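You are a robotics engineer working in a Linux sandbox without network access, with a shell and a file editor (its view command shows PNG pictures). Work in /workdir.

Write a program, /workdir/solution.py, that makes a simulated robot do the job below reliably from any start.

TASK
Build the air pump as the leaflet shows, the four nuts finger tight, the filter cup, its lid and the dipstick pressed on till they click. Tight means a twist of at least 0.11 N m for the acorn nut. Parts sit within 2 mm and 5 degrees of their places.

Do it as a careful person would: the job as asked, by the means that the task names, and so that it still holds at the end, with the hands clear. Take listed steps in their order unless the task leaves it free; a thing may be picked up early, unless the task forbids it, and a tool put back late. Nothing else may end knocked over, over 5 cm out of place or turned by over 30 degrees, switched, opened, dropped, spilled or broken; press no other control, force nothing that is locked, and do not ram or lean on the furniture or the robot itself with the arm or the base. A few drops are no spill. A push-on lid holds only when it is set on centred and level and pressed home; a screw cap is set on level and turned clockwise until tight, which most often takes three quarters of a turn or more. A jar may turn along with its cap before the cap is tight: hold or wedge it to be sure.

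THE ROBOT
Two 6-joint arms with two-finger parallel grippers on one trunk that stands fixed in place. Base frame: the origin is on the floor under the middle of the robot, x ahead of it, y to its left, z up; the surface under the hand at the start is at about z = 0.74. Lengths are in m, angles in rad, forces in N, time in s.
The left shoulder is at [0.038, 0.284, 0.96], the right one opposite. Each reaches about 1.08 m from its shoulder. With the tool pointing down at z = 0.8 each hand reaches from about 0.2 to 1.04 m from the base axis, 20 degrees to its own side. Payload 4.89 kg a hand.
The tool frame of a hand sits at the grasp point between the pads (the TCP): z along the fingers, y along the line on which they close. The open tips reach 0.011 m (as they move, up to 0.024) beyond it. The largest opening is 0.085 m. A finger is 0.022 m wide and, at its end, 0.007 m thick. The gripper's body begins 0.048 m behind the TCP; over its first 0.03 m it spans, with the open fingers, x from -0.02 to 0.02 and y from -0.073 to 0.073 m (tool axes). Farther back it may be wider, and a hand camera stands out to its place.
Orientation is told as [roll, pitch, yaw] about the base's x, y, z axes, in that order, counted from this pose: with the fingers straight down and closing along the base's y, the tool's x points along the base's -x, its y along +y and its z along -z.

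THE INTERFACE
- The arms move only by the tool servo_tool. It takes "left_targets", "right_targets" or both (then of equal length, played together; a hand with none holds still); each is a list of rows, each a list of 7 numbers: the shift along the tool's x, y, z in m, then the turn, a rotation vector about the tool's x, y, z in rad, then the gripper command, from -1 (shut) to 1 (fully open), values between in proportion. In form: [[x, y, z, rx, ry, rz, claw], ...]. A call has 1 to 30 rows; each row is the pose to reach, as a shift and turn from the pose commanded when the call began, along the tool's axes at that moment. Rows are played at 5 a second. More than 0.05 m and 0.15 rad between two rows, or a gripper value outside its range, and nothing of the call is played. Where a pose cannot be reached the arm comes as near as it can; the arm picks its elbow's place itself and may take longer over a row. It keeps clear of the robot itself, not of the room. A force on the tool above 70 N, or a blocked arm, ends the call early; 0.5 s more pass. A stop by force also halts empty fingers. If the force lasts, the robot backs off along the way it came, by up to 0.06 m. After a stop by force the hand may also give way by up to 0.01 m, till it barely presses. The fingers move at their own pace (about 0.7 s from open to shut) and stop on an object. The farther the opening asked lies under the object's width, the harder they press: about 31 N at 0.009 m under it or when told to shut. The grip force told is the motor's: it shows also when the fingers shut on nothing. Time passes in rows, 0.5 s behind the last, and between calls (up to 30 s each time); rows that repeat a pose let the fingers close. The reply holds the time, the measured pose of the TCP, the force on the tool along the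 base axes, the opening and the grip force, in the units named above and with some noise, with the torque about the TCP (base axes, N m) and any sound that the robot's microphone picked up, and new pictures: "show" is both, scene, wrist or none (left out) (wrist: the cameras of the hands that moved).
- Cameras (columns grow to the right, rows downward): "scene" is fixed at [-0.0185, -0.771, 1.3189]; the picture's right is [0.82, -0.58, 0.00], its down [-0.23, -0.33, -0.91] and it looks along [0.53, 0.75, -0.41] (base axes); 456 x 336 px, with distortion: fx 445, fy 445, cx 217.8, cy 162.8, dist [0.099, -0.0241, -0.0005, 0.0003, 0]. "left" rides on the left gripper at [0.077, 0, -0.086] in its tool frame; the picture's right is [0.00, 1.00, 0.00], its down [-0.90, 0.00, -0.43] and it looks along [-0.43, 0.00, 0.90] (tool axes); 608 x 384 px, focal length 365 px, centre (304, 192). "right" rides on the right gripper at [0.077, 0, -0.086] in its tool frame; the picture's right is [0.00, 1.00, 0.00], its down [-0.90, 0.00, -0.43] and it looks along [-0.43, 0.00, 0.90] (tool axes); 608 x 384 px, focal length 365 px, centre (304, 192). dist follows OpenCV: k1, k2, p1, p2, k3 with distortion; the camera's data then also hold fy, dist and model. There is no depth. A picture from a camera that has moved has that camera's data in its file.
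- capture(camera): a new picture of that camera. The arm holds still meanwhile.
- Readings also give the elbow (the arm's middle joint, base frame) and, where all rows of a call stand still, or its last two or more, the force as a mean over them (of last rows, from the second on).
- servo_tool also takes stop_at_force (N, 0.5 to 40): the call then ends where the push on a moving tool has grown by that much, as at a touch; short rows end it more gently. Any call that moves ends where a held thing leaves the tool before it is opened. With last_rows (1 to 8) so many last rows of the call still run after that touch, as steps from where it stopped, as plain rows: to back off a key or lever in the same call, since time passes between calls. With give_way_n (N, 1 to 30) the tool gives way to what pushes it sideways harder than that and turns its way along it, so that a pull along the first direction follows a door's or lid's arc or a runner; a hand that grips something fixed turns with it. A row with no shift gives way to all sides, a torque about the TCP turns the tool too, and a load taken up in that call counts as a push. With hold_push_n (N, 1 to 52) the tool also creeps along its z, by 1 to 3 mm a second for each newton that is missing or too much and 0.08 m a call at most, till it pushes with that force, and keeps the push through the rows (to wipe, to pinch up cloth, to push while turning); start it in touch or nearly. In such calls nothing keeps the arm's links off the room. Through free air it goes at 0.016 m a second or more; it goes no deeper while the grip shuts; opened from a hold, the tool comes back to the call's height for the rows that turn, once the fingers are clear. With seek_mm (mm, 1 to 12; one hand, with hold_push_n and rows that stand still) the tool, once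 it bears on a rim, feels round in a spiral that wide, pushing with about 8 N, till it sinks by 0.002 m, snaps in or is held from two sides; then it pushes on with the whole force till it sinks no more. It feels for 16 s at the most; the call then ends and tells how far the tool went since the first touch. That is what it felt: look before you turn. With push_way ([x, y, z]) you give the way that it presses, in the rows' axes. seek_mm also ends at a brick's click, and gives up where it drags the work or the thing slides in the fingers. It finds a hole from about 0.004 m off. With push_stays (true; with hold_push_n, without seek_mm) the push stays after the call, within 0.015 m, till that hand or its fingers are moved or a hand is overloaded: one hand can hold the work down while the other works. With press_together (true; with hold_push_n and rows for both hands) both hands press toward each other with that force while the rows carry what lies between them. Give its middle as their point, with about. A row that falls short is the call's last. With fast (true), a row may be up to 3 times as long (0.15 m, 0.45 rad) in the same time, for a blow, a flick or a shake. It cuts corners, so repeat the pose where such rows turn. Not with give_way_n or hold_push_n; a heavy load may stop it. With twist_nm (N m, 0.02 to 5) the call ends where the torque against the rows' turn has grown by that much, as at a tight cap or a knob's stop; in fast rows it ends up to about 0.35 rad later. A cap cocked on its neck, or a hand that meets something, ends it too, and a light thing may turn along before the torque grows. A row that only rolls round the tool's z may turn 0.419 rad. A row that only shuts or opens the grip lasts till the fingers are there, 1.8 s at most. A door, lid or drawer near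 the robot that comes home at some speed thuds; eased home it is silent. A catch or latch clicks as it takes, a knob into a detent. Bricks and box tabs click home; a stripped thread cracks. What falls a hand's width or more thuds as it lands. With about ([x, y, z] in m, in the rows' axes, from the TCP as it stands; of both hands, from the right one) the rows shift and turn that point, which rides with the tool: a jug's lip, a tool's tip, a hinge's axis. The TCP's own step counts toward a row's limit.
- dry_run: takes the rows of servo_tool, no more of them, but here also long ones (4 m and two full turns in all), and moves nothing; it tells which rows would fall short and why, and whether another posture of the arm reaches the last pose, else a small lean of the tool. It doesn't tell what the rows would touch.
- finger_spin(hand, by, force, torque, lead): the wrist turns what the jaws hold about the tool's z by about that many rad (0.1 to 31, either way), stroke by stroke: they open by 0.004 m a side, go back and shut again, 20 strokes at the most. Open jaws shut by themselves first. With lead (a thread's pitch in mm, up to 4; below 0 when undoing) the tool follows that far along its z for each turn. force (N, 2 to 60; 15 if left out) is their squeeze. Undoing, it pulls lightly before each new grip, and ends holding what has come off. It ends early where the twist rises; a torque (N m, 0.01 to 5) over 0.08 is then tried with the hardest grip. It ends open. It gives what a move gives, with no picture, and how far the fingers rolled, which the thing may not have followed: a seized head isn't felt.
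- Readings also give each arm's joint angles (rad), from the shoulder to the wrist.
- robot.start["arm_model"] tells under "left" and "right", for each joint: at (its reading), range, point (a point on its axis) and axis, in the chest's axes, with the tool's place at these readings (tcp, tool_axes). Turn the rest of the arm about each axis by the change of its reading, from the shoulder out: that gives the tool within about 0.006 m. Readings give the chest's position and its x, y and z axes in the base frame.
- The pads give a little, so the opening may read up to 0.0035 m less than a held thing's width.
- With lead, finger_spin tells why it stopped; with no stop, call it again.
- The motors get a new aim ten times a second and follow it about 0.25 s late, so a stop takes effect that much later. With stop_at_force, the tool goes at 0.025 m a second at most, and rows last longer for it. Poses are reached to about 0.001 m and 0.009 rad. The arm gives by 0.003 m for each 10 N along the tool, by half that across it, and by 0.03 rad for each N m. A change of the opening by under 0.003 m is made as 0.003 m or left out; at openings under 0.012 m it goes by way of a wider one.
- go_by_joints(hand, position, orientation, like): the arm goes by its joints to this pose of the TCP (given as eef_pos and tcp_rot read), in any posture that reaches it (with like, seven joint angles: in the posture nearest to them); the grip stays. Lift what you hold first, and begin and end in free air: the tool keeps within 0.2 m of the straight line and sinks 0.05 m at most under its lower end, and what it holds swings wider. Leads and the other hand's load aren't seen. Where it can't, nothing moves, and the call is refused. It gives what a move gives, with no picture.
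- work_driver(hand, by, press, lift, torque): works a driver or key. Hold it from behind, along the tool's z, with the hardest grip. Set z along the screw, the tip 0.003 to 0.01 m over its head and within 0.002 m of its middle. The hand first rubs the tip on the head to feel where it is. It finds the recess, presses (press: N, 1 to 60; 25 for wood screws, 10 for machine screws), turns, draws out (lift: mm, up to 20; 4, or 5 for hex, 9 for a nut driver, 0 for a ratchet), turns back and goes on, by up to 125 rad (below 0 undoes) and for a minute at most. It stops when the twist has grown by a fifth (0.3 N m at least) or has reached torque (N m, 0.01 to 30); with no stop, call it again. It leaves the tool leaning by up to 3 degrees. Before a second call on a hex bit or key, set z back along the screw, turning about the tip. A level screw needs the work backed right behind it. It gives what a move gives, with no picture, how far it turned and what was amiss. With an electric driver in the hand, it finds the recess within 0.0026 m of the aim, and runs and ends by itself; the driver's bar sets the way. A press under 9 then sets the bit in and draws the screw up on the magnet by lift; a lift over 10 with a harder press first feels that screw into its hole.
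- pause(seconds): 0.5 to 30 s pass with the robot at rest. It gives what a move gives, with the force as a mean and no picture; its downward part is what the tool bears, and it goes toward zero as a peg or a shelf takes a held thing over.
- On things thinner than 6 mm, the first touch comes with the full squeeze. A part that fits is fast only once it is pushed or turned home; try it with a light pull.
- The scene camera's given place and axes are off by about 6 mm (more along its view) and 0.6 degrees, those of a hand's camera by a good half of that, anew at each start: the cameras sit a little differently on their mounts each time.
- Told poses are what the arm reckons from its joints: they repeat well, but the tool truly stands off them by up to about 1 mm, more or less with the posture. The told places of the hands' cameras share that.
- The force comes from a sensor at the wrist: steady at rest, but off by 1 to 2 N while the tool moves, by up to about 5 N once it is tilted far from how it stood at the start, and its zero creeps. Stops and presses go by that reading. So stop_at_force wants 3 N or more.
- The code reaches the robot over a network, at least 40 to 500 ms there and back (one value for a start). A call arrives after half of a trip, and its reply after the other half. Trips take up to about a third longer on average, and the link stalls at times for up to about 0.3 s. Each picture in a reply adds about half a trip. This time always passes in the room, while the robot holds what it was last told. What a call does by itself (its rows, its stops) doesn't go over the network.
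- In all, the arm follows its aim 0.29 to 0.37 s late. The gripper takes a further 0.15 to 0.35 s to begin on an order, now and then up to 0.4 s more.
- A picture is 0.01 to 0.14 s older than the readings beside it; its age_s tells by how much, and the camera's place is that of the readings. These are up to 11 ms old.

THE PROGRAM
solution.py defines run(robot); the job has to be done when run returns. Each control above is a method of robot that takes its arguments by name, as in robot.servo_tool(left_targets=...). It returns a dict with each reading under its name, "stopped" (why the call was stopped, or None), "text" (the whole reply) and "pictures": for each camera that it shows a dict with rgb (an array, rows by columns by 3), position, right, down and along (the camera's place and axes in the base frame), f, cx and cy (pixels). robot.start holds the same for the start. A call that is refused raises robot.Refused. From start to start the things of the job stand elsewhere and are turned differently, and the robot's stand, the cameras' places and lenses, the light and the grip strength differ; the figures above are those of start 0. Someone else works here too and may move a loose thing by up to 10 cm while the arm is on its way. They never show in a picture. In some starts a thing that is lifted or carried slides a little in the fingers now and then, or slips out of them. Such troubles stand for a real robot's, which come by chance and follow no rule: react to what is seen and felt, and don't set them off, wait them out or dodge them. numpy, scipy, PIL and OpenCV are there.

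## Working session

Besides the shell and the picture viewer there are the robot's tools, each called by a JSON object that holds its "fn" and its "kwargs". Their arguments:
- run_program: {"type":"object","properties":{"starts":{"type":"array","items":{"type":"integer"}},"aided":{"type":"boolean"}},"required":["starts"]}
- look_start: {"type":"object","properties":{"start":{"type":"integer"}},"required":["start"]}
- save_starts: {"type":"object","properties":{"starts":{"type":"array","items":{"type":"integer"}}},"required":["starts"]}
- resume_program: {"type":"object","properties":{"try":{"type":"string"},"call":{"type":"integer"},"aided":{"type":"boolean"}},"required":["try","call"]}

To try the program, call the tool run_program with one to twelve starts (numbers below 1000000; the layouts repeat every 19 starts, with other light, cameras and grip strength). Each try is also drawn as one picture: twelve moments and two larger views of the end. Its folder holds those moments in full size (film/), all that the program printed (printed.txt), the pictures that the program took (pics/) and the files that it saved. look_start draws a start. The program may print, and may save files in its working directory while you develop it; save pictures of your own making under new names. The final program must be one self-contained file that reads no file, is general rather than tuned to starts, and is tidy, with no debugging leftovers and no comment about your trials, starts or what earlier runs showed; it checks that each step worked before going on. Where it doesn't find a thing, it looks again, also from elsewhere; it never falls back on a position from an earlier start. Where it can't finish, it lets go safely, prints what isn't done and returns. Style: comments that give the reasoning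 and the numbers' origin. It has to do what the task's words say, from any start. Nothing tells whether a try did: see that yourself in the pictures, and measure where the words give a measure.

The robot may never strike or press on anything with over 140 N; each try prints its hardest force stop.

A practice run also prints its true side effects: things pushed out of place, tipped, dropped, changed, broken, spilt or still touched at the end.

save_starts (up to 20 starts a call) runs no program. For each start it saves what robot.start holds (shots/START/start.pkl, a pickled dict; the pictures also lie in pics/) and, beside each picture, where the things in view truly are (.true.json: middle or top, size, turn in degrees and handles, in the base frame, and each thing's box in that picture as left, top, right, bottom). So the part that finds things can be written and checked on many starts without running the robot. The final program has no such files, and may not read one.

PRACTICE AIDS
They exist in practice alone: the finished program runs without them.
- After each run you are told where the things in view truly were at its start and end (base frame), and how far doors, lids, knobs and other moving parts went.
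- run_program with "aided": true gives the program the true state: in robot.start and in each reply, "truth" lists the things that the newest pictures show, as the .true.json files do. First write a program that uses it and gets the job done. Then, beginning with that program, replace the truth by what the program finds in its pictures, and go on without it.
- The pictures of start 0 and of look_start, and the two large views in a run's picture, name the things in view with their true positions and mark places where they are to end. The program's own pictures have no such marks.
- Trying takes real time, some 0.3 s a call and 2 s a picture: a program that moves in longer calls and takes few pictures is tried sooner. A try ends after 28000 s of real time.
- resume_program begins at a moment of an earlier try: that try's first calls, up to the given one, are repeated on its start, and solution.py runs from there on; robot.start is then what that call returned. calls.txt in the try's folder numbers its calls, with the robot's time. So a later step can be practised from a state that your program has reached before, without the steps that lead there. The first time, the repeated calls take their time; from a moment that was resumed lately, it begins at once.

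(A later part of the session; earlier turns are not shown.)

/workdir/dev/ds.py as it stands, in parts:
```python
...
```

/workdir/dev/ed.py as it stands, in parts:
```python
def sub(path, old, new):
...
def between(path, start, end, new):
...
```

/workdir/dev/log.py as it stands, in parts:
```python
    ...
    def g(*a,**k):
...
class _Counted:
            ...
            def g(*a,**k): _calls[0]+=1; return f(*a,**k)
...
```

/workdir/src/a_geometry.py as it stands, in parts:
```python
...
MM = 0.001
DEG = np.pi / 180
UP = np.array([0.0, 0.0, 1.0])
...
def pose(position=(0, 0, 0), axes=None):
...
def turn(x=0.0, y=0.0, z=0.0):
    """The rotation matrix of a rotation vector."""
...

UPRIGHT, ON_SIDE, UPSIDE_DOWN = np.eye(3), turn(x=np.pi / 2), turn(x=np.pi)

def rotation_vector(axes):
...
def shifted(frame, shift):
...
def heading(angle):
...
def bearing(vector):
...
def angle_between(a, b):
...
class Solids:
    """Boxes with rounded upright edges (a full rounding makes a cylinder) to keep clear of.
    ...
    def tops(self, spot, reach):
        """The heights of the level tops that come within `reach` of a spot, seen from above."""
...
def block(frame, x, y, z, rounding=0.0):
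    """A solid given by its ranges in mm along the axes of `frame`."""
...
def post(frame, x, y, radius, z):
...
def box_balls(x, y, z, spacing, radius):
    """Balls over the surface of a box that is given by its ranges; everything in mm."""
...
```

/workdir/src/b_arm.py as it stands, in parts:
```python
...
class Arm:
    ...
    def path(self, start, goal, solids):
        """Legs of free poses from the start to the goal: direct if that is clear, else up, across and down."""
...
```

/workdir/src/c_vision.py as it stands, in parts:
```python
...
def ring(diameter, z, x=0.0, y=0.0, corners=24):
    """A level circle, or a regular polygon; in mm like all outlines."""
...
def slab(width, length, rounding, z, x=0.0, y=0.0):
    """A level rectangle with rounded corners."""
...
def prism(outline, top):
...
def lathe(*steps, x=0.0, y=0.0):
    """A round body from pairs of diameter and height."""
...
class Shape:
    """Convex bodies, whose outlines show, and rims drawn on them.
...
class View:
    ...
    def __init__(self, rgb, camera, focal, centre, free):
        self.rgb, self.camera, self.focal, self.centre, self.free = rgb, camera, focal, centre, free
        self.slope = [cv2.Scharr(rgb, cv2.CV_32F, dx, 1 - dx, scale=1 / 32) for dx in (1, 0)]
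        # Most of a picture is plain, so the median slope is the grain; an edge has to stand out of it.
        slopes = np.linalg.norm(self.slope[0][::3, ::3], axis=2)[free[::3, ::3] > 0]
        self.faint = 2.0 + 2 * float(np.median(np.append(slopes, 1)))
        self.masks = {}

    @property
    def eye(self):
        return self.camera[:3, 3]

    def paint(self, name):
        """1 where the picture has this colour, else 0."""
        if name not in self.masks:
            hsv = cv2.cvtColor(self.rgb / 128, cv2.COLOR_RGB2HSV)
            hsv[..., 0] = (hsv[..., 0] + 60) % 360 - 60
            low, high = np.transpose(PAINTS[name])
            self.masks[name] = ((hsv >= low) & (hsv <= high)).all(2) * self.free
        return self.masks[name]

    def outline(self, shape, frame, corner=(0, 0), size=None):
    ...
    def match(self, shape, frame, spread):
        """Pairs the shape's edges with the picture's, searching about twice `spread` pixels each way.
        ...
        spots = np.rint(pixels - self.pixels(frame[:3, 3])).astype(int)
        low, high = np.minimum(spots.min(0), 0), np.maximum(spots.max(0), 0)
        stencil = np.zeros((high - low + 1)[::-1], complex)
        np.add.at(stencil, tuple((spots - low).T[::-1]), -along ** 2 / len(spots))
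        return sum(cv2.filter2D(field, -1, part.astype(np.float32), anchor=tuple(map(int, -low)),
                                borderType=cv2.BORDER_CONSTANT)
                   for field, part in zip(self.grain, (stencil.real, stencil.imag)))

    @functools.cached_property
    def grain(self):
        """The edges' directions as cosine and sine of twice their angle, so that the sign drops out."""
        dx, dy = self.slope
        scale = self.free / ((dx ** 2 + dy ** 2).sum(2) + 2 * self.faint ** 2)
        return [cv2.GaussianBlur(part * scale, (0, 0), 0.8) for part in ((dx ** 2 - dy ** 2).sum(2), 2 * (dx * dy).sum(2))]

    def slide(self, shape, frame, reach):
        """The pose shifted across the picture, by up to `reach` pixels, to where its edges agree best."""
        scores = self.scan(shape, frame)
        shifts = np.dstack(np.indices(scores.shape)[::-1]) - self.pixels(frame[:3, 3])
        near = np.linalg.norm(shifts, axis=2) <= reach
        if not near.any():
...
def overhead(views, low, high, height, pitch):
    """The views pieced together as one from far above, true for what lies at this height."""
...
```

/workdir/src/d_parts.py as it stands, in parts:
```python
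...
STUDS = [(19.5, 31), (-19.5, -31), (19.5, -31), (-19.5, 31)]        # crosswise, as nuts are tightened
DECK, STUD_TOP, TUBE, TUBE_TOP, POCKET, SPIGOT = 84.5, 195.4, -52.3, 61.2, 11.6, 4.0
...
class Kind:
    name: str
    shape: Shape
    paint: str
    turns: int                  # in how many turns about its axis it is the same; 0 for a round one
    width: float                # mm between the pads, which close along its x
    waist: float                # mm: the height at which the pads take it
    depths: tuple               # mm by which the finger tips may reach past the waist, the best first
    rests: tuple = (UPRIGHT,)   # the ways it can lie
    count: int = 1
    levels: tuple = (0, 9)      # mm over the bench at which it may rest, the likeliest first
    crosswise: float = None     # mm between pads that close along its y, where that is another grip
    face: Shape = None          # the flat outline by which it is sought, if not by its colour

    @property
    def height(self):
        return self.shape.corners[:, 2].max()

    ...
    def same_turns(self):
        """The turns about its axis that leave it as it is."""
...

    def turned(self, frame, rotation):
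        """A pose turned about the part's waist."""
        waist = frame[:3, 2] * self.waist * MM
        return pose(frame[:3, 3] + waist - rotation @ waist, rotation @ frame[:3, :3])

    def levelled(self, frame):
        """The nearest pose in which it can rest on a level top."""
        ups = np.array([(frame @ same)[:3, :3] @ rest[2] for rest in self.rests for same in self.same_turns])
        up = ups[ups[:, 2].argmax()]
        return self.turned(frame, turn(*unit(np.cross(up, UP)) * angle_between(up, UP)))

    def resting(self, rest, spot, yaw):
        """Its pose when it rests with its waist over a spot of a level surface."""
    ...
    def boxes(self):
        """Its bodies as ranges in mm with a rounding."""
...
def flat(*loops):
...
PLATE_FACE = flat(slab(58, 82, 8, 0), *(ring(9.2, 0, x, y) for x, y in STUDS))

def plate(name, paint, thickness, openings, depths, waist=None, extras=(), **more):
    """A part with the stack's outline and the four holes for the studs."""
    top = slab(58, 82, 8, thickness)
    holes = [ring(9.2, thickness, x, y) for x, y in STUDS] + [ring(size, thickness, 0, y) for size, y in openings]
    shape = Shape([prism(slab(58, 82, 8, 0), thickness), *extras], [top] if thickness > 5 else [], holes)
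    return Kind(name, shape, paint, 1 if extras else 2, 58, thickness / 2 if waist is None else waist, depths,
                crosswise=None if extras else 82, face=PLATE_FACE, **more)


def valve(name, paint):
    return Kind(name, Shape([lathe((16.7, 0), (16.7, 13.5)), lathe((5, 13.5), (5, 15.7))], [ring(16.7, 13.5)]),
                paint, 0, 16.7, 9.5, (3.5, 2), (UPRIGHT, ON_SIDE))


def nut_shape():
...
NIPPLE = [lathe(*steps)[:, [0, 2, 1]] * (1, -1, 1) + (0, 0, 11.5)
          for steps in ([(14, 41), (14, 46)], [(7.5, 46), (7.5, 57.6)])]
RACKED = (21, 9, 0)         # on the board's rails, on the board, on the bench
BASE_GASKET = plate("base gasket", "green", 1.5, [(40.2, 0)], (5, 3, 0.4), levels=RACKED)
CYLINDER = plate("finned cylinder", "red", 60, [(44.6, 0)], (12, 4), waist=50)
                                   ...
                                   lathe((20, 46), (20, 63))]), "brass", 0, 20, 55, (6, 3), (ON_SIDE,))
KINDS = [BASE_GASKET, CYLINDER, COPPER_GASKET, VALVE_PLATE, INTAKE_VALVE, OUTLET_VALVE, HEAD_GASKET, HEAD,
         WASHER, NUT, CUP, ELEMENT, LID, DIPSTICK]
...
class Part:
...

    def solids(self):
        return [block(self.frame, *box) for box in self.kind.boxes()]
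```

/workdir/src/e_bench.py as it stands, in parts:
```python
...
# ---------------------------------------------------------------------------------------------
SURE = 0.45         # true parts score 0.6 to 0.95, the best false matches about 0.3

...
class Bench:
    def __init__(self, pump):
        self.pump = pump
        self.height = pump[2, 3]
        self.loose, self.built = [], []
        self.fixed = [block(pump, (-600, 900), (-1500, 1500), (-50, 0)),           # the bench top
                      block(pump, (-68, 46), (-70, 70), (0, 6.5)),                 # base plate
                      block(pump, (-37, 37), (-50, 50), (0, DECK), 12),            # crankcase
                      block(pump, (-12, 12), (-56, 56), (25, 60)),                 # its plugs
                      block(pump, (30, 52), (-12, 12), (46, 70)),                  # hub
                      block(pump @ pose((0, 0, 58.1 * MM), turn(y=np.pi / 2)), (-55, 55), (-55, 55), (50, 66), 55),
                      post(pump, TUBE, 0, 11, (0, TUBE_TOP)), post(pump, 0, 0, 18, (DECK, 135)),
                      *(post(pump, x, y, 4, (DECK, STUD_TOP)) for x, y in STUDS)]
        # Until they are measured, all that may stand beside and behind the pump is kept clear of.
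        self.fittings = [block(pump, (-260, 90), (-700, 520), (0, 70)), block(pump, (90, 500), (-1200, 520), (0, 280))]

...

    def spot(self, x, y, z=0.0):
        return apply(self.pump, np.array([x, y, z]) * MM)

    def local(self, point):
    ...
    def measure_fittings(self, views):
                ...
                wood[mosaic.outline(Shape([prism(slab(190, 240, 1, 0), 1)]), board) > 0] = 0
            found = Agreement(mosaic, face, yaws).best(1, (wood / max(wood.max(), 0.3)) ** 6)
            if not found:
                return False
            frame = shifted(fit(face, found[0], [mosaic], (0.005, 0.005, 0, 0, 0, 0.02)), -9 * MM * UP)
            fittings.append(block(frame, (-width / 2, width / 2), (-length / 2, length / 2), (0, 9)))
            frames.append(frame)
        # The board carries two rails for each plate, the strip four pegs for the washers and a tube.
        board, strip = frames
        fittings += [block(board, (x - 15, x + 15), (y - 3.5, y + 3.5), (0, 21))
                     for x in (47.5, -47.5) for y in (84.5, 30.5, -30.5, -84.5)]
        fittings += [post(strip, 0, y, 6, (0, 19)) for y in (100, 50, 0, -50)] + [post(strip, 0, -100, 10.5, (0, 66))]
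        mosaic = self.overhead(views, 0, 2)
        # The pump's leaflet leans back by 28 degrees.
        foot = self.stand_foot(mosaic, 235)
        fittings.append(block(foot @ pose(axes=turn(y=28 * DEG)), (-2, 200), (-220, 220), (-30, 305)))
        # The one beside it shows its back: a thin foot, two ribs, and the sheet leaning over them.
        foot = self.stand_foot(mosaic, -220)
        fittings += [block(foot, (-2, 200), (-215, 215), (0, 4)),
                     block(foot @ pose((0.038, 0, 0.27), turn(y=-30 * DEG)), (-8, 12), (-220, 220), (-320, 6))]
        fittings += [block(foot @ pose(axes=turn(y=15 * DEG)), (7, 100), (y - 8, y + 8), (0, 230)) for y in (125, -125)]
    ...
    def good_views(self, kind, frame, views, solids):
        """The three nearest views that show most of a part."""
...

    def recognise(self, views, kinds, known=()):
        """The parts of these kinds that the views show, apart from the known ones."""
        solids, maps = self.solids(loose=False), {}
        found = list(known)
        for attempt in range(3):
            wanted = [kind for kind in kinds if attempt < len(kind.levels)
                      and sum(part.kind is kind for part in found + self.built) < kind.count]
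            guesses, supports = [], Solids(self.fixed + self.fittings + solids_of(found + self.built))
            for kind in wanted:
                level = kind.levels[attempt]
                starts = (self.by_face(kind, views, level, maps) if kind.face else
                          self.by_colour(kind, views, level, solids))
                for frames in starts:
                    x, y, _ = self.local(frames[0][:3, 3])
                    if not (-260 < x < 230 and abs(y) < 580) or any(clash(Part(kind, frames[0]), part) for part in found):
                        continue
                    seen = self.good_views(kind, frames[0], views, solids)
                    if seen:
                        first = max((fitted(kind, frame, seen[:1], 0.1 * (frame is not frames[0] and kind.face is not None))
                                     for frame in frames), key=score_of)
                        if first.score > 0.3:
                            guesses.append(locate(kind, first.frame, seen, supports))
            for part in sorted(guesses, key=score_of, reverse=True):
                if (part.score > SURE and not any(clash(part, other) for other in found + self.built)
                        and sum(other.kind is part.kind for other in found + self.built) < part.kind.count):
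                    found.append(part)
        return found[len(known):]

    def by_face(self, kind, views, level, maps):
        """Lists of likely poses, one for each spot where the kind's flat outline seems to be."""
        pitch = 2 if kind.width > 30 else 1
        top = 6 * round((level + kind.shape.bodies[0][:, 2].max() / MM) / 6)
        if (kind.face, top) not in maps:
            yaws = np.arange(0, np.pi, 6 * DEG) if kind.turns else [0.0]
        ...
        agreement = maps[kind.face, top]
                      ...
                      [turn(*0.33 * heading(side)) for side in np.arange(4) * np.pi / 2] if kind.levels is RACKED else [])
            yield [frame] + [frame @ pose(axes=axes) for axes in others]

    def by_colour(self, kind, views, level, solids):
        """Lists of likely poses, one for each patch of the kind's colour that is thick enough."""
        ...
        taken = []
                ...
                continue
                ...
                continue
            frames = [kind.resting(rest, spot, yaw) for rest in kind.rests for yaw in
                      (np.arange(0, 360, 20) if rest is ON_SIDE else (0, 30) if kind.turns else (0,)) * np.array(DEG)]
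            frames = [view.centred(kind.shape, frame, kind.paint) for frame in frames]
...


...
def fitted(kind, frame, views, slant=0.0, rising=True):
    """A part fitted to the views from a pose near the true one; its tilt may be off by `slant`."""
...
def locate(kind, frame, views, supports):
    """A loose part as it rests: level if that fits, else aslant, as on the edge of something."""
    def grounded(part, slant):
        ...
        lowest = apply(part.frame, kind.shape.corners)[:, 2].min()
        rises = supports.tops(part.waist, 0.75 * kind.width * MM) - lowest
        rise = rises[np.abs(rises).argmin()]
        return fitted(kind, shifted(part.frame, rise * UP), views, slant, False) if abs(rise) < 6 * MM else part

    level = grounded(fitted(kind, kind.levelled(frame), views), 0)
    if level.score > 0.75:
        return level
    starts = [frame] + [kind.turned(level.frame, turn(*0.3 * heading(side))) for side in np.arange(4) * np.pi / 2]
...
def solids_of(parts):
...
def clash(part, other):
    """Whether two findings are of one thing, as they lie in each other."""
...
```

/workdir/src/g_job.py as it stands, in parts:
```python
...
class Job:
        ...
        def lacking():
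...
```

View /workdir/v/a.png

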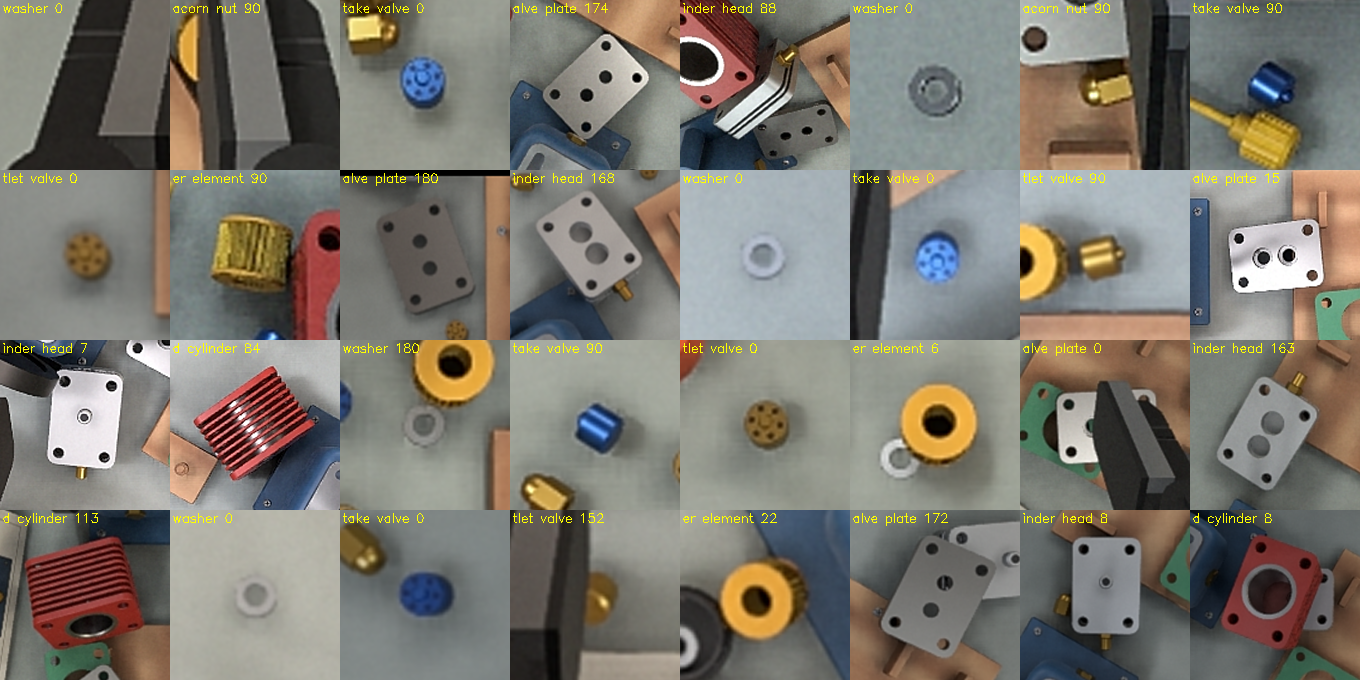

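```bash
cd /workdir/dev && cat > e1.py <<'EOF'
from ed import *
sub('a','np.eye(3), turn(x=np.pi / 2), turn(x=np.pi)','np.eye(3), turn(x=-np.pi / 2), turn(x=np.pi)')
# ---- parts
sub('d','''    rests: tuple = (UPRIGHT,)   # the ways it can lie
''','''    rests: tuple = (UPRIGHT,)   # the ways it is laid out, or stood
    tumbles: tuple = ()         # further ways in which it may lie after a fall
''')
sub('d','''    def turned(self, frame, rotation):''','''    @functools.cached_property
    def balls(self):
        return np.vstack([box_balls(x, y, z, 9, 1) for x, y, z, _ in self.boxes()])

    def turned(self, frame, rotation):''')
sub('d','''        ups = np.array([(frame @ same)[:3, :3] @ rest[2] for rest in self.rests for same in self.same_turns])
''','''        # Seen from the part, a round one may have any side up.
        spins = self.same_turns[:, :3, :3] if self.turns else [turn(z=bearing(frame[2, :3]) + side) for side in (-np.pi / 2, np.pi / 2)]
        ups = np.array([frame[:3, :3] @ spin @ rest[2] for rest in self.rests + self.tumbles for spin in spins])
''')
between('d','def plate(name','def valve(','''def plate(name, paint, thickness, pockets, depths, bores=None, waist=None, extras=(), **more):
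    """A part with the stack's outline and the four holes for the studs.

    `pockets` are the further holes in its top, as diameter and place; `bores` those in its
    underside, where that looks different.
    """
    def holes(others, z):
        return [ring(9.2, z, x, y) for x, y in STUDS] + [ring(size, z, 0, y) for size, y in others]

    shape = Shape([prism(slab(58, 82, 8, 0), thickness), *extras], [slab(58, 82, 8, thickness)] if thickness > 5 else [],
                  holes(pockets, thickness) + (holes(bores, 0) if bores else []))
    return Kind(name, shape, paint, 1 if extras else 2, 58, thickness / 2 if waist is None else waist, depths,
                crosswise=None if extras else 82, face=PLATE_FACE, **more)


def pair(diameter):
    return [(diameter, POCKET), (diameter, -POCKET)]


''')
sub('d','''                paint, 0, 16.7, 9.5, (3.5, 2), (UPRIGHT, ON_SIDE))''','''                paint, 0, 16.7, 9.5, (5.5, 3.5, 2), tumbles=(ON_SIDE, turn(x=-155 * DEG)))      # the last on its nub''')
between('d','BASE_GASKET = plate','KINDS = [','''OVERTURNED = (ON_SIDE, UPSIDE_DOWN)
BASE_GASKET = plate("base gasket", "green", 1.5, [(40.2, 0)], (8.5, 5.5, 3), levels=RACKED)
CYLINDER = plate("finned cylinder", "red", 60, [(44.6, 0)], (12, 4), waist=50, tumbles=(ON_SIDE, turn(y=np.pi / 2)))
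COPPER_GASKET = plate("copper gasket", "copper", 2, [(41.2, 0)], (8.5, 5.5, 3), levels=RACKED)
VALVE_PLATE = plate("valve plate", "metal", 8, pair(18.2), (10, 6, 3), pair(12), tumbles=OVERTURNED, levels=RACKED)
INTAKE_VALVE, OUTLET_VALVE = valve("intake valve", "blue"), valve("outlet valve", "brass")
HEAD_GASKET = plate("head gasket", "dark grey", 1.5, pair(19.5), (8.5, 5.5, 3), levels=RACKED)
HEAD = plate("cylinder head", "metal", 26, [], (12, 9, 5, 2), pair(19.5), waist=18, tumbles=OVERTURNED,
             extras=[lathe((12.2, 26), (12.2, 33.2), y=SPIGOT), *NIPPLE])
WASHER = Kind("washer", Shape([lathe((16.6, 0), (16.6, 1.6))], holes=[ring(9, 1.6)]), "steel", 0, 16.8, 0.8,
              (7.2, 4), count=4, levels=(19, 9, 0), face=flat(ring(16.6, 0), ring(9, 0)))
NUT = Kind("acorn nut", nut_shape(), "brass", 6, 16.2, 9.5, (6.5, 4, 2.5, 1.5), (ON_SIDE, UPRIGHT), count=4, crosswise=14)
CUP = Kind("filter cup", Shape([lathe((43, 0), (43, 10)), lathe((38.6, 10), (38.6, 18.5))], [ring(32.5, 18.5), ring(12, 0)]),
           "black", 0, 43, 6, (5, 3, 1.5), tumbles=OVERTURNED)
ELEMENT = Kind("filter element", Shape([lathe((30, 0), (30, 23))], [ring(30, 23)], [ring(13.5, 23)]),
               "brass", 0, 30, 17, (6, 4, 2), tumbles=(ON_SIDE,))
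LID = Kind("filter lid", Shape([lathe((44.8, 0), (44.8, 27.5), (42, 29))], [ring(42, 29), ring(39, 0)]),
           "orange", 0, 44.8, 18, (7, 3), tumbles=OVERTURNED)
DIPSTICK = Kind("dipstick", Shape([lathe((3.8, 0), (3.8, 38.5)), lathe((11.5, 38.5), (11.5, 46)),
                                   lathe((20, 46), (20, 63))]), "brass", 0, 20, 55, (9, 6, 3), (ON_SIDE,))
''')
sub('d','''    def solids(self):
        return [block''','''    @property
    def upturned(self):
        return self.frame[2, 2] < -0.5

    def solids(self):
        return [block''')
# ---- bench
sub('e','''SURE = 0.45 ''','''PEGS = (100, 50, 0, -50)                                    # mm along the strip
RACKS = list(itertools.product((47.5, -47.5), (57.5, -57.5)))     # mm on the board
RAILS = [(x, y + side) for x, y in RACKS for side in (27, -27)]
SURE = 0.45 ''')
sub('e','''        self.loose, self.built = [], []
''','''        self.loose, self.built = [], []
        self.fallen = set()         # the kinds of which a part may have tumbled
        self.board = self.strip = None
''')
sub('e','''    def spot(self, x, y, z=0.0):''','''    def lacking(self, kind):
        """How many parts of a kind are not accounted for."""
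        return kind.count - sum(part.kind is kind for part in self.loose + self.built)

    def racks(self, kind):
        """The poses in which a thin part lies raised: a plate on two rails, a washer on one or on a peg."""
        places = [(self.board, x, y, 21) for x, y in (RAILS if kind is WASHER else RACKS)]
        places += [(self.strip, 0, y, 19) for y in PEGS if kind is WASHER]
        return [frame @ pose(np.array(place) * MM) for frame, *place in places]

    def spot(self, x, y, z=0.0):''')
between('e','        board, strip = frames','        mosaic = self.overhead(views, 0, 2)','''        self.board, self.strip = frames
        fittings += [block(self.board, (x - 15, x + 15), (y - 3.5, y + 3.5), (0, 21)) for x, y in RAILS]
        fittings += [post(self.strip, 0, y, 6, (0, 19)) for y in PEGS] + [post(self.strip, 0, -100, 10.5, (0, 66))]
''')
between('e','    def recognise(self','    def by_face','''    def recognise(self, views, kinds, known=(), levels=None):
        """The parts of these kinds that the views show, apart from the known ones."""
        solids, maps = self.solids(loose=False), {}
        found = list(known)
        for attempt in range(3):
            wanted = [kind for kind in kinds if attempt < len(levels or kind.levels)
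                      and sum(part.kind is kind for part in found + self.built) < kind.count]
            guesses, supports = [], Solids(self.fixed + self.fittings + solids_of(found + self.built))
            for kind in wanted:
                level = (levels or kind.levels)[attempt]
                starts = list(self.by_face(kind, views, level, maps)) if kind.face else []
                if not kind.face or kind is CYLINDER and kind in self.fallen:
                    starts += self.by_colour(kind, views, level, solids)
                for frames in starts:
                    x, y, _ = self.local(frames[0][:3, 3])
                    if not (-260 < x < 230 and abs(y) < 580) or any(clash(Part(kind, frames[0]), part) for part in found):
                        continue
                    seen = self.good_views(kind, frames[0], views, solids)
                    if seen:
                        first = max((fitted(kind, frame, seen[:1], 0.1 * (frame is not frames[0] and kind.face is not None))
                                     for frame in frames), key=score_of)
                        if first.score > 0.3:
                            guesses.append(self.measure(kind, first.frame, seen, supports))
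            for part in sorted(guesses, key=score_of, reverse=True):
                if (part.score > SURE and not any(clash(part, other) for other in found + self.built)
                        and sum(other.kind is part.kind for other in found + self.built) < part.kind.count):
                    found.append(part)
        return found[len(known):]

    def measure(self, kind, frame, views, supports):
        """A loose part from a pose near the true one; after a fall it may also be the other way up."""
        def evidence(part):
            # Both ways have much the same outline, so what counts is how much more they explain.
            matches = [view.match(kind.shape, part.frame, 1.0)[2:] for view in views]
            return sum((distinct * np.exp(-0.5 * off ** 2) - 0.35).sum() for off, distinct in matches)

        part = locate(kind, frame, views, supports)
        if kind not in self.fallen or not any(rest[2, 2] < -0.5 for rest in kind.tumbles):
            return part
        twin = part.frame @ pose(kind.shape.bodies[0][:, 2].max() * UP, turn(y=np.pi))
        return max(part, locate(kind, twin, views, supports), key=evidence)

''')
sub('e','''            yield [frame] + [frame @ pose(axes=axes) for axes in others]''','''            frames = [frame] + [frame @ pose(axes=axes) for axes in others]
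            if kind is HEAD and kind in self.fallen:        # upside down, it rocks on its spigot
                frames += [kind.resting(turn(*0.25 * heading(side)) @ UPSIDE_DOWN, frame[:3, 3], bearing(frame[:, 0]) + yaw)
                           for side in np.arange(4) * np.pi / 2 for yaw in (0, np.pi)]
            yield frames''')
sub('e','''            frames = [kind.resting(rest, spot, yaw) for rest in kind.rests for yaw in
                      (np.arange(0, 360, 20) if rest is ON_SIDE else (0, 30) if kind.turns else (0,)) * np.array(DEG)]''',
'''            frames = [kind.resting(rest, spot, yaw * DEG) for rest in kind.rests + kind.tumbles * (kind in self.fallen)
                      for yaw in (range(0, 360, 20) if abs(rest[2, 2]) < 0.99 else (0, 30) if kind.turns else (0,))]''')
sub('e','''        rises = supports.tops(part.waist, 0.75 * kind.width * MM) - lowest
        rise = rises[np.abs(rises).argmin()]
        return fitted(kind, shifted(part.frame, rise * UP), views, slant, False) if abs(rise) < 6 * MM else part''',
'''        rises = supports.tops(part.waist, 0.75 * kind.width * MM) - lowest
        rise = rises[np.abs(rises).argmin()]
        if abs(rise) > 6 * MM:
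            rise = 0
        if not slant:       # nor can a level part reach into a top that is right under it
            rise = max([rise, *(under for under in supports.tops(part.waist, 0) - lowest if under < 12 * MM)])
        return fitted(kind, shifted(part.frame, rise * UP), views, slant, False) if rise else part''')
EOF
python3 e1.py && python3 - <<'EOF'
import sys; sys.path.insert(0,'/workdir/dev')
from env import *
for k in (INTAKE_VALVE,DIPSTICK,NUT,HEAD,CYLINDER):
    for r in k.rests+k.tumbles:
        f=k.resting(r,np.zeros(3),.3)@pose(axes=turn(z=1.1 if not k.turns else 0)); g=k.levelled(k.turned(f,turn(.05,.03,0))); print(k.name,round(angle_between(f[:3,2],UP)/DEG),round(angle_between(g[:3,2],UP)/DEG,2),np.round(rotation_vector(f[:3,:3].T@g[:3,:3])/DEG,1))
EOF
```

```text
intake valve 0 0.0 [-0.  0.  0.]
intake valve 90 90.0 [0.  0.  0.8]
intake valve 155 155.0 [-0.6 -0.3  0.3]
dipstick 90 90.0 [0.  0.  0.8]
acorn nut 90 90.0 [-0. -0. -0.]
acorn nut 0 0.0 [-0. -0.  0.]
cylinder head 0 0.0 [-0. -0.  0.]
cylinder head 90 90.0 [-0. -0. -0.]
cylinder head 180 180.0 [-0.  0.  0.]
finned cylinder 0 0.0 [-0. -0.  0.]
finned cylinder 90 90.0 [-0. -0. -0.]
finned cylinder 90 90.0 [-0. -0. -0.]
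```

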